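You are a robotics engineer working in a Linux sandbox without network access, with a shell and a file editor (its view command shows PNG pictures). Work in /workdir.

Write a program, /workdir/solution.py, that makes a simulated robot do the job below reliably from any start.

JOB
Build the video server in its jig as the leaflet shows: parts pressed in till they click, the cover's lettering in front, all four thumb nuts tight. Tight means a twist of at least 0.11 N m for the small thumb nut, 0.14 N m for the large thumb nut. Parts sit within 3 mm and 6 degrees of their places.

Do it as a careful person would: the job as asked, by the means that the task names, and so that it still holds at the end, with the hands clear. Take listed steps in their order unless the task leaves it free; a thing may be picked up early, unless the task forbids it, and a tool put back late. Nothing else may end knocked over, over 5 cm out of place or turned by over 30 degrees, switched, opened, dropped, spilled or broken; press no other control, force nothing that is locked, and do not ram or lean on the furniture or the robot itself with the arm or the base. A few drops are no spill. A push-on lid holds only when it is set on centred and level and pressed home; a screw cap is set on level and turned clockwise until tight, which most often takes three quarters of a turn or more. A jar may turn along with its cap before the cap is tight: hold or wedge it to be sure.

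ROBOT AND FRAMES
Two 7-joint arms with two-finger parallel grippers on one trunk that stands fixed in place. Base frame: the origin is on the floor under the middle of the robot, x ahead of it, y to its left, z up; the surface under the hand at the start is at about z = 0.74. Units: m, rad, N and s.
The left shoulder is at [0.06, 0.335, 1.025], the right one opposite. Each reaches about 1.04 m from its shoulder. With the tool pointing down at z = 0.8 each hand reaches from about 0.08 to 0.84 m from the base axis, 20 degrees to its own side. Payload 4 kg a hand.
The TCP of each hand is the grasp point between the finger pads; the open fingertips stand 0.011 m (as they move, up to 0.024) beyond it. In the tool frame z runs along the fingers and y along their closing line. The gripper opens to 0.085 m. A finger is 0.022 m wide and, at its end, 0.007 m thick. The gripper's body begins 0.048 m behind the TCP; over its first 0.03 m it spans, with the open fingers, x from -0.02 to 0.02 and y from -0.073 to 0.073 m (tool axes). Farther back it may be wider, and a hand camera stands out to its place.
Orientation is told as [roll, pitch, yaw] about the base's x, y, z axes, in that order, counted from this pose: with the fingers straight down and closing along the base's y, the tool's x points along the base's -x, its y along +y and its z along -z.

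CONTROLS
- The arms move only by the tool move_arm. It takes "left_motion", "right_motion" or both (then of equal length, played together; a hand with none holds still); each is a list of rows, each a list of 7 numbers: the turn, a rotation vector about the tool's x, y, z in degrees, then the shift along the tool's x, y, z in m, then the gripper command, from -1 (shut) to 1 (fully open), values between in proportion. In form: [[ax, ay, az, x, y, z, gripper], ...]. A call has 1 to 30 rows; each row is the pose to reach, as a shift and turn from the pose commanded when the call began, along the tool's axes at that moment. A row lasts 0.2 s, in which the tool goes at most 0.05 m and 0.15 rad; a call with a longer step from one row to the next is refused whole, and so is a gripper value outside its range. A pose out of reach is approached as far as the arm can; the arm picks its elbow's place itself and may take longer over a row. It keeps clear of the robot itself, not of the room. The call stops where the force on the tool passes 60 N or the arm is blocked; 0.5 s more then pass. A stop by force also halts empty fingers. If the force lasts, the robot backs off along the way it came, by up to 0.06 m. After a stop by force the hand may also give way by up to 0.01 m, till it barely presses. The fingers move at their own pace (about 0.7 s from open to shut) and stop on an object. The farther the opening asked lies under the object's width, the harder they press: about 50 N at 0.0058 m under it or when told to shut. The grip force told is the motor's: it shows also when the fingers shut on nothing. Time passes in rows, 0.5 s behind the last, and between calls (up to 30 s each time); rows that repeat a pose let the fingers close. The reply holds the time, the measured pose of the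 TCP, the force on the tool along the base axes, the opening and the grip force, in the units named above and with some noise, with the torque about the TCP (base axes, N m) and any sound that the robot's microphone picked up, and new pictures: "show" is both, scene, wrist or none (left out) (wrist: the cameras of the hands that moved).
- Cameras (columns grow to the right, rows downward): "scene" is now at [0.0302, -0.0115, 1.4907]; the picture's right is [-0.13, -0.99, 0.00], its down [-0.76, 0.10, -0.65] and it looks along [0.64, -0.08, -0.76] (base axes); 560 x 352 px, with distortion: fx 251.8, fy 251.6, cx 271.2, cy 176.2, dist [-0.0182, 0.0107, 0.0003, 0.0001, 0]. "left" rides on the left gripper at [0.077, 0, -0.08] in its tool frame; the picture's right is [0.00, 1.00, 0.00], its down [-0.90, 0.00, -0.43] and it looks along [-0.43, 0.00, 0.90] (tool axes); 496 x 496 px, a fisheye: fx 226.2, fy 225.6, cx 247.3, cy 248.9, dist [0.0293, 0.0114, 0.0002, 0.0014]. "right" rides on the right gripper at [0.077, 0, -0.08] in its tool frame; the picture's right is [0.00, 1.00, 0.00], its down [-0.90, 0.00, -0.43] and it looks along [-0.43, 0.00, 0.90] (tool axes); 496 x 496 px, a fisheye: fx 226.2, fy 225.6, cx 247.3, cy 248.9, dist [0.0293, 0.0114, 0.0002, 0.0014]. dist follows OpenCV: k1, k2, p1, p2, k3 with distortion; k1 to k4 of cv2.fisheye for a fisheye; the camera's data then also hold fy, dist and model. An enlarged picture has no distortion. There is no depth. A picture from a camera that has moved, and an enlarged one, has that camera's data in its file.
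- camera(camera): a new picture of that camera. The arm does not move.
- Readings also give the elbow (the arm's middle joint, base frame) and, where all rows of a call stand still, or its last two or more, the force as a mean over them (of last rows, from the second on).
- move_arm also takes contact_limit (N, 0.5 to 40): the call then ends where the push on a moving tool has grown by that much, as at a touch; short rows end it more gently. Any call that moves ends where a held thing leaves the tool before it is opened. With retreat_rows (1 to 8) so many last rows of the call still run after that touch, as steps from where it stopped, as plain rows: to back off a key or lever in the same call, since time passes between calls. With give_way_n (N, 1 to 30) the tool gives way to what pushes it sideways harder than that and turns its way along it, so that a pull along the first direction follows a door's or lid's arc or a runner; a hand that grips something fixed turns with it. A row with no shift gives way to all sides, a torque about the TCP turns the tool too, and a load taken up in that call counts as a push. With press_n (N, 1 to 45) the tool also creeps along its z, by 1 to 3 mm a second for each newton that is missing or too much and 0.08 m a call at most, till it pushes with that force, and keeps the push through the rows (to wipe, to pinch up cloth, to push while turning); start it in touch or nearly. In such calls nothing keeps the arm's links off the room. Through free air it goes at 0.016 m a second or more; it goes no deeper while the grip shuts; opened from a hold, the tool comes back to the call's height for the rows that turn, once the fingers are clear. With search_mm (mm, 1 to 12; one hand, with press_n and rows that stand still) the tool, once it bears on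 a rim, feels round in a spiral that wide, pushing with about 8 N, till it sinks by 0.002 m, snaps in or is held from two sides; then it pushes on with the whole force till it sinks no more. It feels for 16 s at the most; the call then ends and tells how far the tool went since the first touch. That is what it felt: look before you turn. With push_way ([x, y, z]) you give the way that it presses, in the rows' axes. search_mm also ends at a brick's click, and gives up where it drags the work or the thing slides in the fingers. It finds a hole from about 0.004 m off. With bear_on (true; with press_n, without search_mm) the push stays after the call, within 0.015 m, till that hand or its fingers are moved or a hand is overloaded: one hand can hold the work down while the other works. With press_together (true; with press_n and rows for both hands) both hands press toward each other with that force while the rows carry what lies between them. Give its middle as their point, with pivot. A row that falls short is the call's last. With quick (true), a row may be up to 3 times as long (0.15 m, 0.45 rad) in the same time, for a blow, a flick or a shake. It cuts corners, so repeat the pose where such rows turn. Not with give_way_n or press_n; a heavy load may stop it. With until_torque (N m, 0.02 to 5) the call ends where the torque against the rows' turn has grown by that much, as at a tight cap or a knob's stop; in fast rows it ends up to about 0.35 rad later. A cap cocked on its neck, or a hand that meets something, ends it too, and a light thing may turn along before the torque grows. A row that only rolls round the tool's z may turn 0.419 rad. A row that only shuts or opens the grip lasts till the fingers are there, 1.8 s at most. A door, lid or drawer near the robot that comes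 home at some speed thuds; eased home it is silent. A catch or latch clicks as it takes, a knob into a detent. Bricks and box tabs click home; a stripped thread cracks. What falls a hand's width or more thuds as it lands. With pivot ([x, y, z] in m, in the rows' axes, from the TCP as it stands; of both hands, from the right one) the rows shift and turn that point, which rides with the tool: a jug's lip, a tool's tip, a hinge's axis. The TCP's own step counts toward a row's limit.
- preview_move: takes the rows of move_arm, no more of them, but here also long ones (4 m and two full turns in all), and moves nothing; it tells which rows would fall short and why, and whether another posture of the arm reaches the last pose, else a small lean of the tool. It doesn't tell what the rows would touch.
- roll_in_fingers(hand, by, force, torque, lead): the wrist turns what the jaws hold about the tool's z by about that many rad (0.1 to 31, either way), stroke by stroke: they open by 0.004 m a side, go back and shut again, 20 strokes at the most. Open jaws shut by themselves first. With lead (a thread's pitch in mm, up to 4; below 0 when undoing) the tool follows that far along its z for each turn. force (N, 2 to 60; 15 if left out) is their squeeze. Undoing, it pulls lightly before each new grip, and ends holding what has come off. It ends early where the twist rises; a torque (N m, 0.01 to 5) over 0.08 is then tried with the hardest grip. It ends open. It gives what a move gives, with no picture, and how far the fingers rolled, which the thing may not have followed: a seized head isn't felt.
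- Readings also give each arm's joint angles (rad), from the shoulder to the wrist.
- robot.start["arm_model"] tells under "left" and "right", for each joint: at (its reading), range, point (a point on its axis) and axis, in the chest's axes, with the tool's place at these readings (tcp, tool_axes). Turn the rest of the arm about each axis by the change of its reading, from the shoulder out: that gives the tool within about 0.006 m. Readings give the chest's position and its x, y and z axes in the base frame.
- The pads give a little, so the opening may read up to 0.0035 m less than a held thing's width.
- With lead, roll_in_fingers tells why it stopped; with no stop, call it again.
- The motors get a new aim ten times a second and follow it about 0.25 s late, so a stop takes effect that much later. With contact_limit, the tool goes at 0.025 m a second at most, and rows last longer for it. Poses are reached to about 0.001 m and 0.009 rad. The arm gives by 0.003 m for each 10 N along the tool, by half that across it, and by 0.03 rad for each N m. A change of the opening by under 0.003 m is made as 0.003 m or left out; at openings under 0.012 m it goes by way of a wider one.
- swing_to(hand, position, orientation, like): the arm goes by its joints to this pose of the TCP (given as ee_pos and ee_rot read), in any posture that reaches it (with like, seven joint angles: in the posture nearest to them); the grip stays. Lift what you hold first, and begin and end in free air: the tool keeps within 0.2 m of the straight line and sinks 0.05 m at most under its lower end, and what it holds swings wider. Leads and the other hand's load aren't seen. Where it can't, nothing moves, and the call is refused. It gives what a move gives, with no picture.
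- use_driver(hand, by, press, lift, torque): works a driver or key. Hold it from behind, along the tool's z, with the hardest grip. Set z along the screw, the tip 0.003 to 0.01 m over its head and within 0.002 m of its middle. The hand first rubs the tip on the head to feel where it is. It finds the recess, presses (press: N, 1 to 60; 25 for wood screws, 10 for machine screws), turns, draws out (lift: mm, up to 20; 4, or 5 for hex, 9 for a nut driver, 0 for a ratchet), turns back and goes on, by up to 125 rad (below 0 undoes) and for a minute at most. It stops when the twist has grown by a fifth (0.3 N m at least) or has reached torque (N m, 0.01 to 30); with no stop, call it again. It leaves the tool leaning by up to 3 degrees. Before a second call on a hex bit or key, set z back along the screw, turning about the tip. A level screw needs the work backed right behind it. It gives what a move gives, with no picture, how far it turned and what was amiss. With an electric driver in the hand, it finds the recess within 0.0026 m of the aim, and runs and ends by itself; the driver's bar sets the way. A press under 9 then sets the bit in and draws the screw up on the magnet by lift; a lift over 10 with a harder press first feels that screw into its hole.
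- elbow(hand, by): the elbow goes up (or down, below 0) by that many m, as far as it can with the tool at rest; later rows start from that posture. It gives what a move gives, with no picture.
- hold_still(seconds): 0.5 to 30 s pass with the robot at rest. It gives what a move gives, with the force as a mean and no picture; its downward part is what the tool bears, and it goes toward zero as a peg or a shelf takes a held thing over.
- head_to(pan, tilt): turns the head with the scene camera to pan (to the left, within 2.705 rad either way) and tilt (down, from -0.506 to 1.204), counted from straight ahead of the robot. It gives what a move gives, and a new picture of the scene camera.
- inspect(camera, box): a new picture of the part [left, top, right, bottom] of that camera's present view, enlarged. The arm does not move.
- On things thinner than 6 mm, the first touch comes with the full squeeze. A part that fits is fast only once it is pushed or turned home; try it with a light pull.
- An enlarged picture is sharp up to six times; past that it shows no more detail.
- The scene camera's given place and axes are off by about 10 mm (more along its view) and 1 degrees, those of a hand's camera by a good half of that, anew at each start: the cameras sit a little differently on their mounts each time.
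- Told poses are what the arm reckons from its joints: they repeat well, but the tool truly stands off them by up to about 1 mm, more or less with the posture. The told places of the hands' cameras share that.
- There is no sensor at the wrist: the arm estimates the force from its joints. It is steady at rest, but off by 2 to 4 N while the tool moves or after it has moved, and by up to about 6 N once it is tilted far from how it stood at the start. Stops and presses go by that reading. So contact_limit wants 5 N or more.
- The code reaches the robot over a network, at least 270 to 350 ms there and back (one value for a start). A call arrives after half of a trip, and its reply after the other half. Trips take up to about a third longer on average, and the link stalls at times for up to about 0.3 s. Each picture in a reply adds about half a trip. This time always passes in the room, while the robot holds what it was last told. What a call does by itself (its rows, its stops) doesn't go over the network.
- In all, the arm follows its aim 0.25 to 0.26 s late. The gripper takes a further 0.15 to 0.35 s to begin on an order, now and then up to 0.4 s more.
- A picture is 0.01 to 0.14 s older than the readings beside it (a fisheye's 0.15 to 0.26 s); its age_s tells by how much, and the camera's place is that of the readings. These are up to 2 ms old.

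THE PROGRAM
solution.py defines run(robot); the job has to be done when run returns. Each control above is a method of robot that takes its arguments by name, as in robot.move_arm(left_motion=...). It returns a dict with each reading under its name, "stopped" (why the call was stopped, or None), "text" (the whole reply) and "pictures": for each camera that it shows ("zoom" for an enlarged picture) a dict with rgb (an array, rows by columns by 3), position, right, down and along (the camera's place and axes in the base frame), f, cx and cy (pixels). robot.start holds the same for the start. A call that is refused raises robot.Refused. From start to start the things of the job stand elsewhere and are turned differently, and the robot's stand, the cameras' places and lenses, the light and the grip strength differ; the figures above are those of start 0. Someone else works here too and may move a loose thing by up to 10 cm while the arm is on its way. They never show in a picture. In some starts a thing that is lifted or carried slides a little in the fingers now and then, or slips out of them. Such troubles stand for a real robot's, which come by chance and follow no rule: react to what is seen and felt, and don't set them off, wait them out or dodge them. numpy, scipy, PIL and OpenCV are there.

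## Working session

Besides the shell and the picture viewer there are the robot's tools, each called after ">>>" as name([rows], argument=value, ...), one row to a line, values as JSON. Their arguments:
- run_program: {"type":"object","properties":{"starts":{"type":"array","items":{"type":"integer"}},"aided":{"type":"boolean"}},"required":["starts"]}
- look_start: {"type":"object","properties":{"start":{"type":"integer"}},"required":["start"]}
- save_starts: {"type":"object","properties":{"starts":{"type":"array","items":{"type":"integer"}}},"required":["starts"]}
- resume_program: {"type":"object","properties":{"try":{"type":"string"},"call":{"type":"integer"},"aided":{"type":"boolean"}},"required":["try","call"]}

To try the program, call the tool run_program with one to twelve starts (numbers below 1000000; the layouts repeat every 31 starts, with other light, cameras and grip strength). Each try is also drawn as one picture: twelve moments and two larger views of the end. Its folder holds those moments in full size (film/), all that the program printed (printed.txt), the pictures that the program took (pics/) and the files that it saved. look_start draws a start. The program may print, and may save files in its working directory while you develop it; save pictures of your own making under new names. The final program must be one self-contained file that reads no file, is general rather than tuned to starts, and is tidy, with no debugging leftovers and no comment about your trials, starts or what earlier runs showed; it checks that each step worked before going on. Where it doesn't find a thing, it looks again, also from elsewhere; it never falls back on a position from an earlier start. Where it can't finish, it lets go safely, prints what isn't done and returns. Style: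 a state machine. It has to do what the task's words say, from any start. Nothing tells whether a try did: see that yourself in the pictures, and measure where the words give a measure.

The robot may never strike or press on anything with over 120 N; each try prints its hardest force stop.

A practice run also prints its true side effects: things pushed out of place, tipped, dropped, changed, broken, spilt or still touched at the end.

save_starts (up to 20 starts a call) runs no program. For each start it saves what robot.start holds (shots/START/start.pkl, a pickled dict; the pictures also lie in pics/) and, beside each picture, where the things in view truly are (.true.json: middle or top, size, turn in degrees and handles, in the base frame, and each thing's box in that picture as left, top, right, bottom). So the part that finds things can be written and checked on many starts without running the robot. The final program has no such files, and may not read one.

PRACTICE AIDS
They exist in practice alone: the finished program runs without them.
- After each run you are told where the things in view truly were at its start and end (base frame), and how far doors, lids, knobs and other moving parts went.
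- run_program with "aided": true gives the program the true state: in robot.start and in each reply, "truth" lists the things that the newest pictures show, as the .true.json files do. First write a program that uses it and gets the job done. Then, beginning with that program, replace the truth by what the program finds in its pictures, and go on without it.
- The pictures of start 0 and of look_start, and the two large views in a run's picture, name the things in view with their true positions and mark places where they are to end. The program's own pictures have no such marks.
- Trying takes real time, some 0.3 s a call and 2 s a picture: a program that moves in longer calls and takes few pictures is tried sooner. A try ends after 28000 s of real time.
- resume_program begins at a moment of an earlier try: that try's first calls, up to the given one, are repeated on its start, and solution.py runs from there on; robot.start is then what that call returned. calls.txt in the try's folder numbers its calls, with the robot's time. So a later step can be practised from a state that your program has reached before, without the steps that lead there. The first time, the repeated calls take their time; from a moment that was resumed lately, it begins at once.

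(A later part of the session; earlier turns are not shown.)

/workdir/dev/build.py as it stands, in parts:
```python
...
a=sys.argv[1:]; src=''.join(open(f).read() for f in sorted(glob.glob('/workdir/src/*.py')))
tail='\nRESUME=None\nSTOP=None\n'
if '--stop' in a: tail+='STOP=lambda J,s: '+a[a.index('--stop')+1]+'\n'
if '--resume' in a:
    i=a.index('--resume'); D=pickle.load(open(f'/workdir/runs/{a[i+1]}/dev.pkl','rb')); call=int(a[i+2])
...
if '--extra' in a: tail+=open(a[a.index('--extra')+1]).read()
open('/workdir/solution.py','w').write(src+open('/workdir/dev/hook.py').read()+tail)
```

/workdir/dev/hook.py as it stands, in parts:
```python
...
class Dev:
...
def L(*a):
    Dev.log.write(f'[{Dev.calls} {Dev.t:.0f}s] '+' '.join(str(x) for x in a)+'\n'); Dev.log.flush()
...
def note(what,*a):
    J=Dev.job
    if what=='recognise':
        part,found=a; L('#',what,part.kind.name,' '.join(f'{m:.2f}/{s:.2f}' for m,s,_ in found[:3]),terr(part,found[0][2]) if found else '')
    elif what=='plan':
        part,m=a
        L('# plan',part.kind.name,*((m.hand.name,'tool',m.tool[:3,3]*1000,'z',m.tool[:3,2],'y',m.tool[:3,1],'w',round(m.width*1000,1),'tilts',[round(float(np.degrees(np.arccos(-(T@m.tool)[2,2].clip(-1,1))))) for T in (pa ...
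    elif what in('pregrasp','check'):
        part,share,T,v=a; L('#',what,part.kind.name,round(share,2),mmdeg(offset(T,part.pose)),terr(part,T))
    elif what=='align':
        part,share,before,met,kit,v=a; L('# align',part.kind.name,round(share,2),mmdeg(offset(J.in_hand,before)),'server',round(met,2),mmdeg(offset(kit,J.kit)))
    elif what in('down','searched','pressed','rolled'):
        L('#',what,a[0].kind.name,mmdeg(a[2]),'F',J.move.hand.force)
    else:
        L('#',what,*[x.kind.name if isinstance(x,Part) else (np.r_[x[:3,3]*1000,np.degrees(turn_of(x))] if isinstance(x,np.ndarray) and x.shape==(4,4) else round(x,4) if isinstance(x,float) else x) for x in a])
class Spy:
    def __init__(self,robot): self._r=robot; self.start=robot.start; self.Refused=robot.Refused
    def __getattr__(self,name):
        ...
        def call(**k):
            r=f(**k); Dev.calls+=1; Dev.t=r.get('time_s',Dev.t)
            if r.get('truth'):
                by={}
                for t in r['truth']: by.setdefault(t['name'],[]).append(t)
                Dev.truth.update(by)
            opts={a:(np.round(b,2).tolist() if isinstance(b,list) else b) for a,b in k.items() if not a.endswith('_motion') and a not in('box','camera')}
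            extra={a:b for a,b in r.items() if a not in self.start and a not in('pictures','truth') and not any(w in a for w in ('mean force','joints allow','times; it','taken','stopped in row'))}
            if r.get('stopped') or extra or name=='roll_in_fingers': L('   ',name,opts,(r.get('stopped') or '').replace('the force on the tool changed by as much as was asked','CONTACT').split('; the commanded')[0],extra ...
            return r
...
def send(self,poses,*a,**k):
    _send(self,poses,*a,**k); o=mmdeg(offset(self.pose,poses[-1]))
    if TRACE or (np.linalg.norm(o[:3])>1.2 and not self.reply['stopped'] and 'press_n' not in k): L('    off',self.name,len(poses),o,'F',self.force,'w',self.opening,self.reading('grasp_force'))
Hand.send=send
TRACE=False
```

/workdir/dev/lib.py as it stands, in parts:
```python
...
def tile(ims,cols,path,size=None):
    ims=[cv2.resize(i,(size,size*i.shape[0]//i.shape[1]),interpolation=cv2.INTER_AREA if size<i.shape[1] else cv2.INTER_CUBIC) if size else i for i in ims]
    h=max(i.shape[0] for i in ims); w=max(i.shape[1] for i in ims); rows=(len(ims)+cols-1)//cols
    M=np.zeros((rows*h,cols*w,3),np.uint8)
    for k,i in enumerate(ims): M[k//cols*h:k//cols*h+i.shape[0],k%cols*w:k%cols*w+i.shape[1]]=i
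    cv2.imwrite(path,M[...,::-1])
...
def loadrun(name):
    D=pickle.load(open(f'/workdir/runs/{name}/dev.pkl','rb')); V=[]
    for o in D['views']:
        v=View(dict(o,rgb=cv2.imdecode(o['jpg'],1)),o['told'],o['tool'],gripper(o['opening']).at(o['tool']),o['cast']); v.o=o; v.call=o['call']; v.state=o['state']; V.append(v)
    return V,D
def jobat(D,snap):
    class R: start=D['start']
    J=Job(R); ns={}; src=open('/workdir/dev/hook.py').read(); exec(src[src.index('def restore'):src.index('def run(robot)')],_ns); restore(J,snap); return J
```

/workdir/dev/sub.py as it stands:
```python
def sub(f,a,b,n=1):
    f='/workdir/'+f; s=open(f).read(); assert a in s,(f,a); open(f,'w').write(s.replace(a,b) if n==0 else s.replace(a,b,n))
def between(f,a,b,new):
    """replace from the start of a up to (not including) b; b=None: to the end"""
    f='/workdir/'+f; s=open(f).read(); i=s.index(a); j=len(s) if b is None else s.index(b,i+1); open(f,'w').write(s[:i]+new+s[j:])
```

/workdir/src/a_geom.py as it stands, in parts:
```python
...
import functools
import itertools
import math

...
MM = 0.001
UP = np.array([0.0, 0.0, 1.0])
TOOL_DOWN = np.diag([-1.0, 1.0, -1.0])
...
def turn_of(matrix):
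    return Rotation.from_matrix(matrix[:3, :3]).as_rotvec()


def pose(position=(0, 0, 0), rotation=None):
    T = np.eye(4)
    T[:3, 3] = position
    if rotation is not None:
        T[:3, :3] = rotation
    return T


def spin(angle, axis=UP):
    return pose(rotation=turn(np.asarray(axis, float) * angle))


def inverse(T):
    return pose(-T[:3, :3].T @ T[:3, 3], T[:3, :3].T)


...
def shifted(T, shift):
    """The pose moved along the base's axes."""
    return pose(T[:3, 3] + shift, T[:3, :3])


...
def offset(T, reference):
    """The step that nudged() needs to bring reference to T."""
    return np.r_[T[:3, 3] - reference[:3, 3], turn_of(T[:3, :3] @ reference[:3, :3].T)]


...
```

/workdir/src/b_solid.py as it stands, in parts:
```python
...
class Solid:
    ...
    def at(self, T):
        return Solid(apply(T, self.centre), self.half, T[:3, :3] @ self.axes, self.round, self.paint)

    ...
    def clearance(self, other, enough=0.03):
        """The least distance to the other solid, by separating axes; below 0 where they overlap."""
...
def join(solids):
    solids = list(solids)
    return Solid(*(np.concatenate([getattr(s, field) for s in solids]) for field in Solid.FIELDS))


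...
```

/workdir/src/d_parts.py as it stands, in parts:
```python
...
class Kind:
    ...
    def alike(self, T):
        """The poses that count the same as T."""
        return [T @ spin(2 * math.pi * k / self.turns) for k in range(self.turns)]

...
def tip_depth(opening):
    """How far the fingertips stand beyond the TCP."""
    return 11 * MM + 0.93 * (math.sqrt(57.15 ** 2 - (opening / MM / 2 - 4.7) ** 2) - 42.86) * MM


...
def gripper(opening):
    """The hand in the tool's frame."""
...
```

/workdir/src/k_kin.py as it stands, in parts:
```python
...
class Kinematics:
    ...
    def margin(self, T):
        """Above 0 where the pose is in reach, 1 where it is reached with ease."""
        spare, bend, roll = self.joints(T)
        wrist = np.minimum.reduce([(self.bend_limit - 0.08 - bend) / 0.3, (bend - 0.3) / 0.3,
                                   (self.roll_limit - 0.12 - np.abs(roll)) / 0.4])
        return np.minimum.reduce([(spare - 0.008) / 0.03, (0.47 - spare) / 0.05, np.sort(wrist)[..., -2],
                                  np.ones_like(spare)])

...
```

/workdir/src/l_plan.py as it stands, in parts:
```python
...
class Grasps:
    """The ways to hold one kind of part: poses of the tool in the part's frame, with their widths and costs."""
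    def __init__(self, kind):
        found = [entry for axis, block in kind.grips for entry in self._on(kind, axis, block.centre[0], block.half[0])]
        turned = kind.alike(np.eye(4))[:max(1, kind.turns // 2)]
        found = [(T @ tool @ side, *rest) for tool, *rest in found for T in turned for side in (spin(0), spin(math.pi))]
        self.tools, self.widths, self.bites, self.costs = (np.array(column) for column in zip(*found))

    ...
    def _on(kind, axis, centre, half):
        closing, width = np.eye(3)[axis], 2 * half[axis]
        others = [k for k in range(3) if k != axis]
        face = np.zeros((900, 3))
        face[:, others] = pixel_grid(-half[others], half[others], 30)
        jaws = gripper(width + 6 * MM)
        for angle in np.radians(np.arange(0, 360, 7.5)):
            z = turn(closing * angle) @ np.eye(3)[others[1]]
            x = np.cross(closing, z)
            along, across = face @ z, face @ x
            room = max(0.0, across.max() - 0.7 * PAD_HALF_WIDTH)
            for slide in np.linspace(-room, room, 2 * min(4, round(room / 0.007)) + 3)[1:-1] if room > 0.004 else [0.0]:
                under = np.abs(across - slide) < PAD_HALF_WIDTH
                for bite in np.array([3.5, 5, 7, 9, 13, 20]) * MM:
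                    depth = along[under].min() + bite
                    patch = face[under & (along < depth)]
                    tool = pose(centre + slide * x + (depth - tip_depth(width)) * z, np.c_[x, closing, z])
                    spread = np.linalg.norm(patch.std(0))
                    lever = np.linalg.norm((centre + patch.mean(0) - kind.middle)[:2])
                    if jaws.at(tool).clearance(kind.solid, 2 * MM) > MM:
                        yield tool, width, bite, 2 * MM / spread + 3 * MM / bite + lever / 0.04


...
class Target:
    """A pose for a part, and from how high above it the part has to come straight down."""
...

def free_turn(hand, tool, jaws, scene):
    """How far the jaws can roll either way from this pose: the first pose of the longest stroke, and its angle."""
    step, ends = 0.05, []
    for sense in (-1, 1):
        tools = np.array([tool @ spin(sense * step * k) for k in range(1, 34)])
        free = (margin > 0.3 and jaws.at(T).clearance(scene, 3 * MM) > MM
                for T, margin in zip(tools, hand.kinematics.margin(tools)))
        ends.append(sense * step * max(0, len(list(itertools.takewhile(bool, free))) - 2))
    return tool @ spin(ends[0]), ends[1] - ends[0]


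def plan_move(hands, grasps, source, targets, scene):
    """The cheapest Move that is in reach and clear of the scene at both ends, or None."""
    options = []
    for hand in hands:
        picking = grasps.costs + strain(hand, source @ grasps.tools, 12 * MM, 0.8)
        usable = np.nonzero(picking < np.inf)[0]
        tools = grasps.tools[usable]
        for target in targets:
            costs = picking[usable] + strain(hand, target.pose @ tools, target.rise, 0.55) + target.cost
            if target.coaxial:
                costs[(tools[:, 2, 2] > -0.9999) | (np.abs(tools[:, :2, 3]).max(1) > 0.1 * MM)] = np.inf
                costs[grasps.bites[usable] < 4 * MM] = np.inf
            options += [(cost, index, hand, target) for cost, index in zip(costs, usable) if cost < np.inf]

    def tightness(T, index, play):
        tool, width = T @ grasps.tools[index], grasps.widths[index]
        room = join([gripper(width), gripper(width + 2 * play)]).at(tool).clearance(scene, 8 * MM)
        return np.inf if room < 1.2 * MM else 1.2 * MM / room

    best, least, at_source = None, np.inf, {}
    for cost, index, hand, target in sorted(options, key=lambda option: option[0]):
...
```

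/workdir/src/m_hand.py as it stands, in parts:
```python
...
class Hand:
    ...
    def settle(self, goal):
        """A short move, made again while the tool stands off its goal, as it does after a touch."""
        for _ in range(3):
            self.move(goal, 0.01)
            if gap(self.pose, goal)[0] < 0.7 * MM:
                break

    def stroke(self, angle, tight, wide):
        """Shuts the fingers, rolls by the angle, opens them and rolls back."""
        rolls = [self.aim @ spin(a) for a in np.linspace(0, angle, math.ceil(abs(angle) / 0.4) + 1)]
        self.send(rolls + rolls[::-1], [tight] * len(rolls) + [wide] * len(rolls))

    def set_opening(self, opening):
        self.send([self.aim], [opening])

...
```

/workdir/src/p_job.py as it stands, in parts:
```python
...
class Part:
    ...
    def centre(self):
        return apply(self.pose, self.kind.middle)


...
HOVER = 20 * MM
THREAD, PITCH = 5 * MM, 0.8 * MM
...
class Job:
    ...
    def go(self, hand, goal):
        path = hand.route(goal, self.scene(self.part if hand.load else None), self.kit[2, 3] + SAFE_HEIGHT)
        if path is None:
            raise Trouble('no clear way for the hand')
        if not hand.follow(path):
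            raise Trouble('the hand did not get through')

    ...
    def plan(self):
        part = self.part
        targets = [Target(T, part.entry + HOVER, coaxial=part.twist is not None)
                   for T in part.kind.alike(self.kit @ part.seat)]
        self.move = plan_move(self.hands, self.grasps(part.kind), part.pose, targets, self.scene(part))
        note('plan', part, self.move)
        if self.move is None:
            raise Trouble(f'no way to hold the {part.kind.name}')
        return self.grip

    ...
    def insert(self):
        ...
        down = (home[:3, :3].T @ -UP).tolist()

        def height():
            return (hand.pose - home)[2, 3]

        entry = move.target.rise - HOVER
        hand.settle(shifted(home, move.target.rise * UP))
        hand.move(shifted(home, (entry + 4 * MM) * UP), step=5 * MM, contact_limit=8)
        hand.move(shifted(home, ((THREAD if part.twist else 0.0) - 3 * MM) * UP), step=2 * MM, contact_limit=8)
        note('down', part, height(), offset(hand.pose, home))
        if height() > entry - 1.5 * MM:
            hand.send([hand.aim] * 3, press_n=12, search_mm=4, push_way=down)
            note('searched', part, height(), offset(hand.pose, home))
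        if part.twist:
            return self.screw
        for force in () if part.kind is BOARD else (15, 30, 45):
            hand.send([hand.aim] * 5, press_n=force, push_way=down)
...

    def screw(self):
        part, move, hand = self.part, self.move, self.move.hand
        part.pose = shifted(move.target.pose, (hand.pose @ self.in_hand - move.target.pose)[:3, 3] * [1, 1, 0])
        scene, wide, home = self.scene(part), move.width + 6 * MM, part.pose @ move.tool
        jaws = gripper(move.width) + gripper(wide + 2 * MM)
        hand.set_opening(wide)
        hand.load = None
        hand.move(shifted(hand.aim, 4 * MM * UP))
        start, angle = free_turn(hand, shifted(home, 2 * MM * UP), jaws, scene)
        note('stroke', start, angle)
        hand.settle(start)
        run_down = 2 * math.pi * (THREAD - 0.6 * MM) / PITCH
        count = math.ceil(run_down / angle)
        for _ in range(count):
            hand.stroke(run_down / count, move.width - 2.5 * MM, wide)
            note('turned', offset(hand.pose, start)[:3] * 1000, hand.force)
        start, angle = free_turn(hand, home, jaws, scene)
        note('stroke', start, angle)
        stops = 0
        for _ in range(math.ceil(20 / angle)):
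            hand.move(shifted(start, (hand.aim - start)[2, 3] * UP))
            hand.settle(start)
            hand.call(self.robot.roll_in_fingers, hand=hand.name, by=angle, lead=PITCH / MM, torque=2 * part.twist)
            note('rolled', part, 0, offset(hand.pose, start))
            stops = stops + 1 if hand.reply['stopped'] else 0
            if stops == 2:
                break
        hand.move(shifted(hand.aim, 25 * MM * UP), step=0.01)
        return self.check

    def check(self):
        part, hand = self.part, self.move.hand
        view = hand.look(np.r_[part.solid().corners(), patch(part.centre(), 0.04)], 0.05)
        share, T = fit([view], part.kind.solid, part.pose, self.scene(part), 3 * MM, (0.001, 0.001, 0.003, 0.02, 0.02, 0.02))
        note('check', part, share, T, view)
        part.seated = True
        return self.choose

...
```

```bash
cd /workdir; tail -30 runs/019_start19/log.txt | cut -c1-200 | grep -v "rolled small\|== " | head -12; cat > dev/t.py <<'E'
exec(open('/workdir/dev/lib.py').read())
V,D=loadrun('019_start19'); k=[k for k in D['states'] if k[1]=='locate'][0]; J=jobat(D,D['states'][k])
for p in J.parts[1:3]:
  scene=J.scene(p); nut=J.kit@p.seat
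  print('stud',p.seat[:2,3])
  for tips in (16.6,17.6,19.0,19.6,21):
    for wide in (19.5,21):
      ab=pose(nut[:3,3]+UP*((tips-11.6)*MM+tip_depth(0.015)),TOOL_DOWN)
      tools=np.array([ab@spin(a) for a in np.radians(np.arange(0,360,5))])
      jaws=gripper(0.015)+gripper(wide*MM)
      print(tips,wide,''.join(str(int(np.clip(jaws.at(T).clearance(scene,0.01)*1000,0,9))) if jaws.at(T).clearance(scene,0.01)>0 else '.' for T in tools))
  for h in J.hands: print(h.name[0],'       ',''.join(str(int(np.clip(m*9,0,9))) if m>0 else '.' for m in h.kinematics.margin(tools)))
E
python3 dev/t.py
```

```text
[379 1015s]     roll_in_fingers {'hand': 'left', 'by': 0.35000000000000003, 'lead': 0.8, 'torque': 0.22}  {'fingers rolled': 0.349, 'strokes': 1}
[382 1024s]     roll_in_fingers {'hand': 'left', 'by': 0.35000000000000003, 'lead': 0.8, 'torque': 0.22}  {'fingers rolled': 0.349, 'strokes': 1}
[385 1033s]     roll_in_fingers {'hand': 'left', 'by': 0.35000000000000003, 'lead': 0.8, 'torque': 0.22}  {'fingers rolled': 0.349, 'strokes': 1}
[388 1042s]     roll_in_fingers {'hand': 'left', 'by': 0.35000000000000003, 'lead': 0.8, 'torque': 0.22}  {'fingers rolled': 0.349, 'strokes': 1}
[390 1044s] # check small thumb nut 0.77 [ 0.01  0.09  0.19 -0.09 -0.13  0.01] err [-0.04  0.07  0.61] tilt 0/0
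[391 1048s]     off left 17 [-1.14 -0.13 -0.61 -0.4  -0.09  0.27] F [ 1.8 -0.9  3.1] w 0.0213 0.0
[393 1053s]     off left 12 [ 0.43 -0.58 -1.94  0.27  0.06 -0.04] F [1.  0.9 2.4] w 0.0213 0.1
[394 1053s] # recognise small thumb nut 1.18/0.91 0.76/0.61 0.53/0.32 err [-0.    0.59 -0.43] tilt 0/0
[394 1053s] # plan small thumb nut NONE
[394 1053s] !! TROUBLE no way to hold the small thumb nut
[395 1055s]     off left 1 [ 0.44  0.3   1.3  -0.2  -0.02 -0.08] F [-0.4  0.1  1.5] w 0.0213 0.0
[398 1059s] # recognise small thumb nut 1.20/0.89 0.76/0.59 0.54/0.30 err [-0.14  0.53 -0.02] tilt 0/0
stud [ 0.032 -0.006]
16.6 19.5 23332310.......0122100......1234433223332310.......0122100......12344332
16.6 21 23322210.......00110........1234322123322210.......00110........12343221
17.6 19.5 23332310.......0122100......1234433223332310.......0122100......12344332
17.6 21 23322210.......00110........1234322123322210.......00110........12343221
19.0 19.5 233333100000000012210000000012344332233333100000000012210000000012344332
19.0 21 233222111100111111111111100112343222233222111100111111111111100112343222
19.6 19.5 233333111111111112211111111112344332233333111111111112211111111112344332
19.6 21 233222111111111111111111111112343222233222111111111111111111111112343222
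21 19.5 334333322222222223222222222223444333334333322222222223222222222223444333
21 21 333333322222222333332222222233444322333333322222222333332222222233444322
r         9999999999999999999999999999999999999999999999999999999986420...02468999
l         999986420....13579999999999999999999999999999999999999999999999999999999
stud [-0.032  0.07 ]
16.6 19.5 ..................0...................................0.................
16.6 21 ..................0...................................0.................
17.6 19.5 ..................0...................................0.................
17.6 21 ..................0...................................0.................
19.0 19.5 00000.........000000000000000000000000000.........0000000000000000000000
19.0 21 00000.........000000000000000000000000000.........0000000000000000000000
19.6 19.5 11111.........011111111111111111111111111.........0111111111111111111111
19.6 21 11111.........011111111111111111111111111.........0111111111111111111111
21 19.5 22222.........022222222222222222222222222.........0222222222222222222222
21 21 22222.........022222222222222222222222222.........0222222222222222222222
r         9999999999999999999999999999999999999999999999999999997531....1357999999
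l         99999997531....135799999999999999999999999999999999999999999999999999999
```

```bash
cd /workdir; cat > dev/p.py <<'E'
exec(open('/workdir/dev/sub.py').read())
between('src/l_plan.py','def free_turn','def plan_move','''def free_turn(hand, nut, kind, scene):
    """A long clockwise stroke on a nut at this pose, with a deep bite if there is room: first pose and angle."""
    width, step = 2 * kind.grips[0][1].half[0, 1], 0.05
    jaws = gripper(width) + gripper(width + 7 * MM)
    for bite in (6 * MM, 3.4 * MM):
        above = pose(nut[:3, 3] + UP * (kind.size[2] - bite + tip_depth(width)), TOOL_DOWN)
        tools = np.array([above @ spin(angle) for angle in np.arange(0, 4 * math.pi, step)])
        (length, last), run = (0, 0), 0
        for index, margin in enumerate(hand.kinematics.margin(tools)):
            run = run + 1 if margin > 0.3 and jaws.at(tools[index]).clearance(scene, 3 * MM) > 0.5 * MM else 0
            length, last = max((length, last), (run, index))
        angle = min(3.2, (length - 5) * step)
        if angle > 1.5:
            break
    return tools[last] @ spin(-((length - 1) * step + angle) / 2), angle


''')
sub('src/a_geom.py','import itertools\n','')
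sub('src/l_plan.py',"""                costs[grasps.bites[usable] < 4 * MM] = np.inf
""","")
sub('src/l_plan.py',"self.tools, self.widths, self.bites, self.costs = ","self.tools, self.widths, self.costs = ")
sub('src/l_plan.py',"yield tool, width, bite, 2","yield tool, width, 2")
between('src/p_job.py','    def screw','    def check','''    def screw(self):
        part, move, hand = self.part, self.move, self.move.hand
        part.pose = pose(np.r_[(hand.pose @ self.in_hand)[:2, 3], (self.kit @ part.seat)[2, 3]])
        wide = move.width + 6 * MM
        hand.set_opening(wide)
        hand.load = None
        hand.settle(shifted(hand.pose, 8 * MM * UP))
        start, angle = free_turn(hand, part.pose, part.kind, self.scene(part))
        note('stroke', start, angle)
        self.go(hand, shifted(start, 8 * MM * UP))
        hand.settle(start)
        run_down = 2 * math.pi * THREAD / PITCH - 2
        count = math.ceil(run_down / angle)
        for _ in range(count):
            hand.stroke(run_down / count, move.width - 2.5 * MM, wide)
            note('turned', offset(hand.pose, start)[:3] * 1000, hand.force)
        for attempt in range(8):
            hand.call(self.robot.roll_in_fingers, hand=hand.name, by=angle, lead=PITCH / MM, torque=2 * part.twist)
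            note('rolled', part, 0, offset(hand.pose, start))
            if hand.reply['stopped'] and hand.reply['fingers rolled'] < 0.3:
                break
            hand.roll(turn_of(inverse(hand.aim) @ start)[2])
        hand.move(shifted(hand.aim, 25 * MM * UP), step=0.01)
        return self.check

''')
between('src/m_hand.py','    def stroke','    def set_opening','''    def rolls(self, angle):
        return [self.aim @ spin(a) for a in np.linspace(0, angle, math.ceil(abs(angle) / 0.41) + 1)]

    def roll(self, angle):
        self.send(self.rolls(angle))

    def stroke(self, angle, tight, wide):
        """Shuts the fingers, rolls by the angle, opens them and rolls back."""
        rolls = self.rolls(angle)
        self.send(rolls + rolls[::-1], [tight] * len(rolls) + [wide] * len(rolls))

''')
sub('src/p_job.py',"""        targets = [Target(T, part.entry + HOVER, coaxial=part.twist is not None)
""","""        thread = THREAD if part.twist else 0.0
        targets = [Target(shifted(T, thread * UP), part.entry - thread + HOVER, coaxial=part.twist is not None)
""")
sub('src/p_job.py',"((THREAD if part.twist else 0.0) - 3 * MM) * UP","-3 * MM * UP")
sub('dev/hook.py',"            if r.get('truth'):","            if Dev.t>LIMIT: raise SystemError('time limit')\n            if r.get('truth'):")
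sub('dev/hook.py',"    else:\n        L('#',what,*","""    elif what=='turned':
        if PEEK and Dev.calls%3==0: J.robot.camera(camera=J.move.hand.name)
        t=min(Dev.truth.get(J.part.kind.name,[dict(centre=np.zeros(3),yaw=0)]),key=lambda t:np.linalg.norm(t['centre']-J.part.centre()))
        if PEEK or np.abs(a[0]).max()>1.2: L('# turned',*a,t['centre'],t['yaw'])
    else:
        L('#',what,*""")
sub('dev/hook.py',"TRACE=False","TRACE=False; PEEK=False")
sub('dev/hook.py',"np.linalg.norm(o[:3])>1.2 and","np.linalg.norm(o[:3])>2.2 and")
sub('dev/build.py',"STOP=None\\n'","STOP=None\\nLIMIT=%s\\n'%(a[a.index('--limit')+1] if '--limit' in a else 2500)")
E
python3 dev/p.py; echo 'PEEK=True' > dev/x1.py
python3 dev/build.py --resume 014_start19 85 screw --stop 'J.part is J.parts[4] and s=="locate"' --limit 640 --extra dev/x1.py
```

```text
(no output)
```

>>> resume_program(try="014_start19", call=85, aided=true)

```text
start 19: the program ran to its end; ended at 559 s after 92 calls; force stops 0; side effects: none; picture: runs/020_start19/film.png
truly, at the start (base frame, m): main board middle [0.73, -0.04, 0.766], turned -90.0 degrees; server cover middle [0.74, 0.165, 0.804], turned -90.0 degrees; small thumb nut middle [0.58, 0.08, 0.753], turned -90.0 degrees; small thumb nut middle [0.58, 0.13, 0.753], turned -90.0 degrees; heat sink middle [0.78, -0.139, 0.76], turned -103.0 degrees; memory module middle [0.635, 0.11, 0.763], turned -90.0 degrees; network card middle [0.587, 0.285, 0.753], turned 76.0 degrees; power block middle [0.627, 0.25, 0.761], turned -90.0 degrees; cooling fan middle [0.568, -0.351, 0.753], turned -31.0 degrees; disk cage middle [0.73, -0.25, 0.763], turned -90.0 degrees; small disk middle [0.735, -0.33, 0.783], turned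 -90.0 degrees; small disk middle [0.735, -0.39, 0.783], turned -90.0 degrees; large thumb nut middle [0.617, -0.226, 0.754], turned -152.0 degrees; large thumb nut middle [0.6, -0.275, 0.754], turned -90.0 degrees; server chassis middle [0.58, -0.07, 0.797], turned -90.0 degrees; server kit board middle [0.655, -0.07, 0.749], turned -90.0 degrees
truly, at the end (base frame, m): main board middle [0.58, -0.035, 0.766], turned -90.0 degrees; server cover middle [0.74, 0.165, 0.804], turned -90.0 degrees; small thumb nut middle [0.611, -0.075, 0.765], turned -44.0 degrees; small thumb nut middle [0.547, 0.001, 0.765], turned -40.0 degrees; heat sink middle [0.78, -0.139, 0.76], turned -103.0 degrees; memory module middle [0.635, 0.11, 0.763], turned -90.0 degrees; network card middle [0.587, 0.285, 0.753], turned 76.0 degrees; power block middle [0.627, 0.25, 0.761], turned -90.0 degrees; cooling fan middle [0.568, -0.351, 0.753], turned -31.0 degrees; disk cage middle [0.73, -0.25, 0.763], turned -90.0 degrees; small disk middle [0.735, -0.33, 0.783], turned -90.0 degrees; small disk middle [0.735, -0.39, 0.783], turned -90.0 degrees; large thumb nut middle [0.617, -0.226, 0.754], turned -152.0 degrees; large thumb nut middle [0.6, -0.275, 0.754], turned -90.0 degrees; server chassis middle [0.579, -0.069, 0.797], turned -90.0 degrees; server kit board middle [0.655, -0.07, 0.749], turned -90.0 degrees
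Trouble: no way to hold the network card
Trouble: no way to hold the network card
Trouble: no way to hold the network card
seated 3 calls 177 pics 12 cpu 8
```

```bash
cd /workdir; grep -v '== ' runs/020_start19/log.txt | cut -c1-220 | head -90
```

```text
[88 232s]     off right 1 [-0.2  0.  -3.2 -0.   0.   0. ] F [-0.5  0.8 -0.6] w 0.0213 0.0
[89 233s] # stroke [612.14 -76.61 791.9   58.91 170.09   0.  ] 3.2
[92 246s] # turned [-0.34  0.21 -0.2 ] [ 1.  -0.9  0.6] [0.612, -0.075, 0.769] 167.0
[94 253s] # turned [-0.14  0.71 -0.2 ] [-0.8  0.3  0.3] [0.612, -0.076, 0.769] -10.0
[95 260s] # turned [0.56 0.61 0.6 ] [ 0.1  0.8 -0.4] [0.612, -0.076, 0.769] 174.0
[97 268s] # turned [ 0.06  0.91 -0.3 ] [0.  0.3 0.7] [0.612, -0.076, 0.768] 9.0
[98 275s] # turned [0.36 0.51 0.2 ] [-0.1 -0.2  0.3] [0.612, -0.076, 0.768] -171.0
[100 283s] # turned [-0.24  0.51 -0.2 ] [ 0.2 -0.2  0.1] [0.612, -0.076, 0.767] 10.0
[101 290s] # turned [0.16 0.31 0.7 ] [0.1 0.5 0.9] [0.612, -0.075, 0.767] -170.0
[103 297s] # turned [0.06 0.61 0.2 ] [-0.5  0.8  1. ] [0.612, -0.076, 0.767] 10.0
[104 305s] # turned [0.26 0.11 0.4 ] [-0.5 -0.2 -0.5] [0.612, -0.076, 0.766] -170.0
[106 312s] # turned [-0.04  0.51 -0.3 ] [1.  0.9 0.8] [0.612, -0.075, 0.766] 10.0
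[107 319s] # turned [0.36 0.41 0.2 ] [1.  0.1 0.5] [0.612, -0.076, 0.765] -170.0
[109 327s] # turned [ 0.26  0.21 -0.2 ] [ 0.7 -0.8  0.6] [0.612, -0.076, 0.765] 10.0
[110 340s]     roll_in_fingers {'hand': 'right', 'by': 3.2, 'lead': 0.8, 'torque': 0.22} the twist at the wrist rose to the torque asked for {'fingers rolled': 0.367, 'strokes': 2}
[110 340s] # rolled small thumb nut [ -0.14   0.61  -0.1   -0.06   0.1  -37.6 ] F [0.54 0.39 0.52]
[112 359s]     roll_in_fingers {'hand': 'right', 'by': 3.2, 'lead': 0.8, 'torque': 0.22} the twist at the wrist rose to the torque asked for {'fingers rolled': 0.035, 'strokes': 2}
[112 359s] # rolled small thumb nut [  0.16   0.31  -0.6    0.08   0.08 -11.99] F [ 0.12  0.62 -0.17]
[114 360s] # check small thumb nut 0.85 [ 0.24  0.77 -0.99 -0.12 -0.07 -0.  ] err [ 0.38  0.17 -0.51] tilt 0/0
[119 372s] # recognise small thumb nut 1.18/0.85 0.78/0.56 0.57/0.31 err [-0.23  0.74 -0.19] tilt 0/0
[119 372s] # plan small thumb nut left tool [ 0.   -0.   30.08] z [-0.  0. -1.] y [-0.5  -0.87  0.  ] w 15.0 tilts [0, 0]
[121 378s] # pregrasp small thumb nut 0.86 [-0.51 -0.15  0.04 -0.01 -0.07  0.  ] err [-0.75  0.59 -0.15] tilt 0/0
[123 382s] # gripped small thumb nut 0.0156 0.015
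[126 388s] # align small thumb nut 0.85 [ 0.38 -0.01  0.05 -0.01  0.15 -0.  ] server 0.63 [-0.42  0.54 -0.03 -0.    0.   -0.17]
[129 393s]     off left 7 [-0.56  0.25  2.27  0.04  0.17  0.12] F [-0.9  1.7  7. ] w 0.0156 26.3
[129 393s] # down small thumb nut [-0.56  0.25 -0.73  0.04  0.17  0.12] F [-0.9  1.7  7. ]
[131 396s] # stroke [ 547.08    0.74  791.8   140.05 -113.07    0.  ] 2.1
[134 408s] # turned [ 0.77 -0.95 -0.33] [-0.5  0.3  1. ] [0.548, 0.001, 0.77] -142.0
[136 414s] # turned [-0.13 -0.45 -0.03] [1.  2.8 0.8] [0.548, 0.001, 0.769] 101.0
[137 420s] # turned [-0.43 -0.55 -0.13] [-0.4  0.6  2.2] [0.547, 0.001, 0.769] -17.0
[139 425s] # turned [ 0.27 -0.35 -0.53] [0.1 1.3 1.7] [0.547, 0.001, 0.769] -136.0
[140 431s] # turned [-0.63  0.35  0.17] [-0.5 -0.4  2.2] [0.547, 0.001, 0.769] 117.0
[142 436s] # turned [-0.23  0.15 -0.43] [-0.1  1.7  1.1] [0.547, 0.001, 0.768] -2.0
[143 441s] # turned [-0.63 -1.15 -1.13] [-0.3  1.3  2. ] [0.547, 0.001, 0.768] -116.0
[145 446s] # turned [-0.73  0.05 -0.93] [-1.   1.3  3. ] [0.547, 0.001, 0.768] 121.0
[146 451s] # turned [-0.23 -0.35 -0.43] [-1.   1.9  1. ] [0.547, 0.001, 0.767] 2.0
[148 457s] # turned [-0.33  0.45 -1.13] [-0.8  0.1  1.3] [0.547, 0.001, 0.767] -108.0
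[149 463s] # turned [-0.03  0.35 -0.33] [0.3 0.9 1.2] [0.547, 0.001, 0.767] 133.0
[151 468s] # turned [-0.33  0.35 -0.53] [-0.7  1.4  1.3] [0.547, 0.001, 0.767] 27.0
[152 473s] # turned [ 0.27 -0.05 -0.13] [0.3 0.7 1.7] [0.547, 0.001, 0.766] -93.0
[154 478s] # turned [ 0.97  0.55 -0.33] [-0.3  1.   1.3] [0.547, 0.001, 0.766] 162.0
[155 484s] # turned [-0.33  0.05 -0.63] [0.1 1.  2.1] [0.547, 0.001, 0.766] 43.0
[157 489s] # turned [ 0.57  0.25 -0.43] [0.3 1.4 2.3] [0.547, 0.001, 0.766] -62.0
[158 494s] # turned [0.37 0.25 0.37] [0.5 0.7 1.7] [0.547, 0.001, 0.765] 178.0
[160 499s] # turned [ 0.47  0.05 -0.23] [-1.1  0.4  1. ] [0.547, 0.001, 0.765] 72.0
[161 515s]     roll_in_fingers {'hand': 'left', 'by': 2.1, 'lead': 0.8, 'torque': 0.22} the twist at the wrist rose to the torque asked for {'fingers rolled': 1.518, 'strokes': 3}
[161 515s] # rolled small thumb nut [  0.17  -0.45  -0.73   0.08   0.1  -48.94] F [-0.88  0.72  2.51]
[163 529s]     roll_in_fingers {'hand': 'left', 'by': 2.1, 'lead': 0.8, 'torque': 0.22} the twist at the wrist rose to the torque asked for {'fingers rolled': 0.035, 'strokes': 2}
[163 529s] # rolled small thumb nut [ 0.17 -1.15 -0.73  0.34 -0.36 -7.57] F [0.29 1.27 0.92]
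[165 531s] # check small thumb nut 0.82 [ 0.1  -0.07 -0.62 -0.26  0.19 -0.  ] err [ 0.2  -0.31 -0.24] tilt 0/0
[169 539s] # recognise network card 1.24/0.82 1.24/0.82 1.20/0.83 err [-0.16  0.41 -0.04] tilt 90/90
[169 539s] # plan network card NONE
[169 539s] !! TROUBLE no way to hold the network card
[173 549s] # recognise network card 1.18/0.76 1.14/0.77 0.41/0.30 err [-0.36  0.23 -0.96] tilt 90/90
[173 549s] # plan network card NONE
[173 549s] !! TROUBLE no way to hold the network card
[177 558s] # recognise network card 1.20/0.76 1.15/0.77 0.36/0.27 err [-0.18  0.33 -0.57] tilt 90/90
[177 558s] # plan network card NONE
[177 558s] !! TROUBLE no way to hold the network card
```

```bash
cd /workdir; cat > dev/t.py <<'E'
exec(open('/workdir/dev/lib.py').read())
V,D=loadrun('020_start19'); print([k for k in D['states'] if k[0]>160]); k=[k for k in D['states'] if k[1]=='plan'][1]; J=jobat(D,D['states'][k])
p=J.part; G=Grasps(p.kind); scene=J.scene(p); print(p.kind.name,len(G.tools),p.pose)
def room(T,i,play):
    w=G.widths[i]; return join([gripper(w),gripper(w+2*play)]).at(T@G.tools[i]).clearance(scene,8*MM)*1000
tg=p.kind.alike(J.kit@p.seat)
for i,t in enumerate(G.tools):
    ts=np.degrees(np.arccos(-(p.pose@t)[2,2])); tt=np.degrees(np.arccos(-t[2,2]))
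    if ts<70 and tt<70 and (p.pose@t)[2,0]>0:
        r=room(p.pose,i,4*MM)
        if r>-1: print(i,round(ts),round(tt),t[:3,3]*1000,round(G.costs[i],2),'src',round(r,1),'tg',[round(room(T,i,3*MM),1) for T in tg],'x up',[round((T@t)[2,0],1) for T in (p.pose,tg[0])],[np.round([h.kinematics.margin(T@t) for T in [p.pose]+tg],1) for h in J.hands])
E
python3 dev/t.py | head -60
```

```text
[(164, 'check'), (165, 'choose'), (165, 'locate'), (169, 'plan'), (169, 'locate'), (173, 'plan'), (173, 'locate'), (177, 'plan')]
network card 2880 [[ 0.9721 -0.0012 -0.2346  0.5915]
 [-0.2346  0.0044 -0.9721  0.3049]
 [ 0.0022  1.      0.0041  0.7529]
 [ 0.      0.      0.      1.    ]]
```

```bash
cd /workdir; cat > dev/t.py <<'E'
exec(open('/workdir/dev/lib.py').read())
V,D=loadrun('020_start19'); k=[k for k in D['states'] if k[1]=='plan'][1]; J=jobat(D,D['states'][k])
p=J.part; G=Grasps(p.kind); scene=J.scene(p)
def room(T,i,play):
    w=G.widths[i]; return join([gripper(w),gripper(w+2*play)]).at(T@G.tools[i]).clearance(scene,8*MM)*1000
tg=p.kind.alike(J.kit@p.seat)
for i,t in enumerate(G.tools):
    ts=np.degrees(np.arccos(-(p.pose@t)[2,2])); tt=np.degrees(np.arccos(-t[2,2]))
    if ts<56 and tt<56 and (p.pose@t)[2,0]>0:
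        r=room(p.pose,i,4*MM)
        if r>-4: print(i,round(ts),round(tt),t[:3,3]*1000,round(G.costs[i],2),'src',round(r,1),'tg',[round(room(T,i,3*MM),1) for T in tg],'x up',[round((T@t)[2,0],1) for T in (p.pose,tg[0])],[np.round([h.kinematics.margin(T@t) for T in [p.pose]+tg],1) for h in J.hands])
tile([v.rgb for v in V[-6:-4]],2,'v/a.png',500)
E
python3 dev/t.py | head -40
```

```text
(no output)
```

View /workdir/v/a.png

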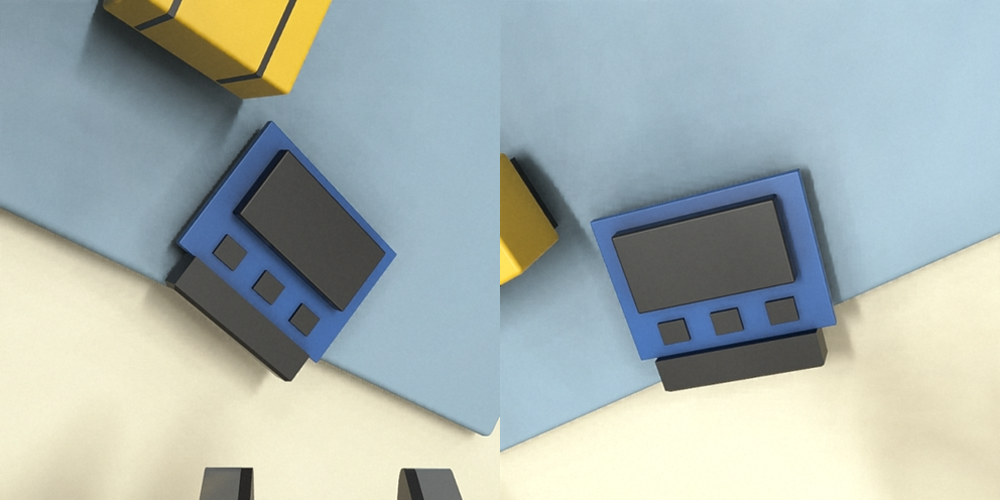

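```bash
cd /workdir; cat > dev/t.py <<'E'
exec(open('/workdir/dev/lib.py').read())
V,D=loadrun('020_start19'); k=[k for k in D['states'] if k[1]=='plan'][1]; J=jobat(D,D['states'][k])
p=J.part; G=Grasps(p.kind); J.parts[4].pose=None; scene=J.scene(p)
def room(T,i,play):
    w=G.widths[i]; return join([gripper(w),gripper(w+2*play)]).at(T@G.tools[i]).clearance(scene,8*MM)*1000
tg=p.kind.alike(J.kit@p.seat)
for i,t in enumerate(G.tools):
    ts=np.degrees(np.arccos(-(p.pose@t)[2,2])); tt=np.degrees(np.arccos(-t[2,2]))
    if ts<62 and tt<62:
        r=room(p.pose,i,4*MM)
        if r>-1.5: print(i,round(ts),round(tt),(t[:3,3]*1000).round(1),round(G.costs[i],2),'src',round(r,1),'tg',[round(float(room(T,i,3*MM)),1) for T in tg],'x up',[round(float((T@t)[2,0]),1) for T in (p.pose,tg[0])],*[np.round([h.kinematics.margin(T@t) for T in [p.pose]+tg],1) for h in J.hands])
E
python3 dev/t.py | head -50
```

```text
2184 30 60 [ 0.  21.6 40. ] 1.9 src 2.3 tg [-11.5, -17.6] x up [0.5, -0.9] [ 1.  -0.9  1. ] [ 1.   0.9 -4.8]
2185 30 60 [ 0.  21.6 40. ] 1.9 src 2.3 tg [-11.5, -17.6] x up [-0.5, 0.9] [ 0.5 -0.9  1. ] [ 1.   0.9 -4.8]
2186 30 60 [ 0.  20.3 39.3] 1.33 src 1.0 tg [-13.0, -17.6] x up [0.5, -0.9] [ 1.  -0.9  1. ] [ 1.   0.9 -4.8]
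2187 30 60 [ 0.  20.3 39.3] 1.33 src 1.0 tg [-13.0, -17.6] x up [-0.5, 0.9] [ 0.5 -0.9  1. ] [ 1.   0.9 -4.8]
2188 30 60 [ 0.  18.6 38.3] 0.95 src -0.7 tg [-15.0, -17.6] x up [0.5, -0.9] [ 1.  -0.8  1. ] [ 1.   0.9 -4.7]
2189 30 60 [ 0.  18.6 38.3] 0.95 src -0.7 tg [-15.0, -17.6] x up [-0.5, 0.9] [ 0.5 -0.8  1. ] [ 1.   0.9 -4.7]
2196 30 60 [ 0.  21.8 36.6] 1.9 src 2.5 tg [-13.1, -20.6] x up [0.5, -0.9] [ 1.  -0.9  1. ] [ 1.   0.9 -4.8]
2197 30 60 [ 0.  21.8 36.6] 1.9 src 2.5 tg [-13.1, -20.6] x up [-0.5, 0.9] [ 0.6 -0.9  1. ] [ 1.   0.9 -4.8]
2198 30 60 [ 0.  20.5 35.8] 1.33 src 1.2 tg [-14.6, -20.5] x up [0.5, -0.9] [ 1.  -0.9  1. ] [ 1.   0.9 -4.8]
2199 30 60 [ 0.  20.5 35.8] 1.33 src 1.2 tg [-14.6, -20.5] x up [-0.5, 0.9] [ 0.6 -0.9  1. ] [ 1.   0.9 -4.8]
2200 30 60 [ 0.  18.7 34.8] 0.95 src -0.6 tg [-16.6, -18.8] x up [0.5, -0.9] [ 1.  -0.8  1. ] [ 1.   0.9 -4.7]
2201 30 60 [ 0.  18.7 34.8] 0.95 src -0.6 tg [-16.6, -18.8] x up [-0.5, 0.9] [ 0.6 -0.8  1. ] [ 1.   0.9 -4.7]
2208 30 60 [ 0.  21.9 33.1] 1.94 src 2.6 tg [-14.7, -22.0] x up [0.5, -0.9] [ 1.  -0.9  1. ] [ 1.   0.9 -4.8]
2209 30 60 [ 0.  21.9 33.1] 1.94 src 2.6 tg [-14.7, -22.0] x up [-0.5, 0.9] [ 0.6 -0.9  1. ] [ 1.   0.9 -4.8]
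2210 30 60 [ 0.  20.6 32.4] 1.36 src 1.3 tg [-16.2, -20.7] x up [0.5, -0.9] [ 1.  -0.9  1. ] [ 1.   0.9 -4.8]
2211 30 60 [ 0.  20.6 32.4] 1.36 src 1.3 tg [-16.2, -20.7] x up [-0.5, 0.9] [ 0.6 -0.9  1. ] [ 1.   0.9 -4.8]
2212 30 60 [ 0.  18.9 31.4] 0.96 src -0.4 tg [-18.2, -18.9] x up [0.5, -0.9] [ 1.  -0.9  1. ] [ 1.   0.9 -4.7]
2213 30 60 [ 0.  18.9 31.4] 0.96 src -0.4 tg [-18.2, -18.9] x up [-0.5, 0.9] [ 0.6 -0.9  1. ] [ 1.   0.9 -4.7]
2220 37 52 [ 0.  21.  43.3] 2.08 src 2.0 tg [-8.4, -12.4] x up [0.6, -0.8] [ 0.8 -0.6  1. ] [ 0.8  0.6 -4.1]
2221 37 52 [ 0.  21.  43.3] 2.08 src 2.0 tg [-10.5, -12.4] x up [-0.6, 0.8] [ 0.4 -0.6  1. ] [ 1.   0.6 -4.1]
2222 37 52 [ 0.  19.8 42.4] 1.47 src 0.9 tg [-9.9, -12.4] x up [0.6, -0.8] [ 0.8 -0.5  1. ] [ 0.8  0.6 -4.1]
2223 37 52 [ 0.  19.8 42.4] 1.47 src 0.9 tg [-11.7, -12.4] x up [-0.6, 0.8] [ 0.4 -0.5  1. ] [ 1.   0.6 -4.1]
2224 37 52 [ 0.  18.2 41.1] 1.05 src -0.7 tg [-11.9, -12.4] x up [0.6, -0.8] [ 0.8 -0.5  1. ] [ 0.8  0.6 -4. ]
2225 37 52 [ 0.  18.2 41.1] 1.05 src -0.7 tg [-13.3, -12.4] x up [-0.6, 0.8] [ 0.4 -0.5  1. ] [ 1.   0.6 -4. ]
2232 37 52 [ 0.  22.  40.9] 2.28 src 3.1 tg [-9.1, -14.9] x up [0.6, -0.8] [ 0.8 -0.6  1. ] [ 0.8  0.6 -4.1]
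2233 37 52 [ 0.  22.  40.9] 2.28 src 3.1 tg [-9.5, -14.9] x up [-0.6, 0.8] [ 0.4 -0.6  1. ] [ 1.   0.6 -4.1]
2234 37 52 [ 0.  20.8 40. ] 1.58 src 1.9 tg [-10.6, -14.4] x up [0.6, -0.8] [ 0.8 -0.6  1. ] [ 0.8  0.6 -4.1]
2235 37 52 [ 0.  20.8 40. ] 1.58 src 1.9 tg [-10.7, -14.4] x up [-0.6, 0.8] [ 0.4 -0.6  1. ] [ 1.   0.6 -4.1]
2236 37 52 [ 0.  19.2 38.7] 1.11 src 0.3 tg [-12.6, -12.4] x up [0.6, -0.8] [ 0.8 -0.5  1. ] [ 0.8  0.6 -4.1]
2237 37 52 [ 0.  19.2 38.7] 1.11 src 0.3 tg [-12.6, -12.4] x up [-0.6, 0.8] [ 0.4 -0.5  1. ] [ 1.   0.6 -4.1]
2238 37 52 [ 0.  17.6 37.5] 0.85 src -1.3 tg [-14.6, -10.4] x up [0.6, -0.8] [ 0.8 -0.5  1. ] [ 0.8  0.6 -4. ]
2239 37 52 [ 0.  17.6 37.5] 0.85 src -1.3 tg [-14.6, -10.4] x up [-0.6, 0.8] [ 0.4 -0.5  1. ] [ 1.   0.6 -4. ]
2244 37 52 [ 0.  22.  37.7] 2.28 src 3.1 tg [-11.0, -14.0] x up [0.6, -0.8] [ 0.8 -0.6  1. ] [ 0.8  0.6 -4.1]
2245 37 52 [ 0.  22.  37.7] 2.28 src 3.1 tg [-11.0, -14.0] x up [-0.6, 0.8] [ 0.5 -0.6  1. ] [ 1.   0.6 -4.1]
2246 37 52 [ 0.  20.8 36.8] 1.58 src 1.9 tg [-12.5, -12.5] x up [0.6, -0.8] [ 0.8 -0.6  1. ] [ 0.8  0.6 -4.1]
2247 37 52 [ 0.  20.8 36.8] 1.58 src 1.9 tg [-12.5, -12.5] x up [-0.6, 0.8] [ 0.5 -0.6  1. ] [ 1.   0.6 -4.1]
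2248 37 52 [ 0.  19.2 35.5] 1.11 src 0.3 tg [-14.5, -10.5] x up [0.6, -0.8] [ 0.8 -0.5  1. ] [ 0.8  0.6 -4.1]
2249 37 52 [ 0.  19.2 35.5] 1.11 src 0.3 tg [-14.5, -10.5] x up [-0.6, 0.8] [ 0.5 -0.5  1. ] [ 1.   0.6 -4.1]
2250 37 52 [ 0.  17.6 34.3] 0.85 src -1.3 tg [-16.5, -9.9] x up [0.6, -0.8] [ 0.8 -0.5  1. ] [ 0.8  0.6 -4. ]
2251 37 52 [ 0.  17.6 34.3] 0.85 src -1.3 tg [-16.5, -9.9] x up [-0.6, 0.8] [ 0.5 -0.5  1. ] [ 1.   0.6 -4. ]
2256 45 45 [ 0.  21.1 45.1] 2.3 src 3.0 tg [-3.5, -0.8] x up [0.7, -0.7] [ 0.1 -0.1  1. ] [ 0.7  0.9 -3.4]
2257 45 45 [ 0.  21.1 45.1] 2.3 src 3.0 tg [-12.4, -0.8] x up [-0.7, 0.7] [-0.1 -0.1  1. ] [ 1.   0.9 -3.4]
2258 45 45 [ 0. 20. 44.] 1.63 src 1.9 tg [-5.0, -0.8] x up [0.7, -0.7] [ 0.1 -0.1  1. ] [ 0.7  0.9 -3.4]
2259 45 45 [ 0. 20. 44.] 1.63 src 1.9 tg [-12.4, -0.8] x up [-0.7, 0.7] [-0.1 -0.1  1. ] [ 1.   0.9 -3.4]
2260 45 45 [ 0.  18.6 42.6] 1.16 src 0.5 tg [-7.0, -0.8] x up [0.7, -0.7] [ 0.1 -0.   1. ] [ 0.7  0.9 -3.3]
2261 45 45 [ 0.  18.6 42.6] 1.16 src 0.5 tg [-12.4, -0.8] x up [-0.7, 0.7] [-0.1 -0.   1. ] [ 1.   0.9 -3.3]
2262 45 45 [ 0.  17.2 41.2] 0.91 src -0.9 tg [-7.5, -0.8] x up [0.7, -0.7] [ 0.1 -0.   1. ] [ 0.7  0.9 -3.3]
2263 45 45 [ 0.  17.2 41.2] 0.91 src -0.9 tg [-12.4, -1.1] x up [-0.7, 0.7] [-0.1 -0.   1. ] [ 1.   0.9 -3.3]
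2268 52 38 [ 0.  18.9 48.6] 2.34 src 2.0 tg [8.0, 8.0] x up [0.8, -0.6] [-0.   0.4  1. ] [ 0.6  0.9 -2.6]
2270 52 38 [ 0.  18.  47.5] 1.69 src 1.1 tg [8.0, 8.0] x up [0.8, -0.6] [-0.   0.4  1. ] [ 0.6  0.9 -2.5]
```

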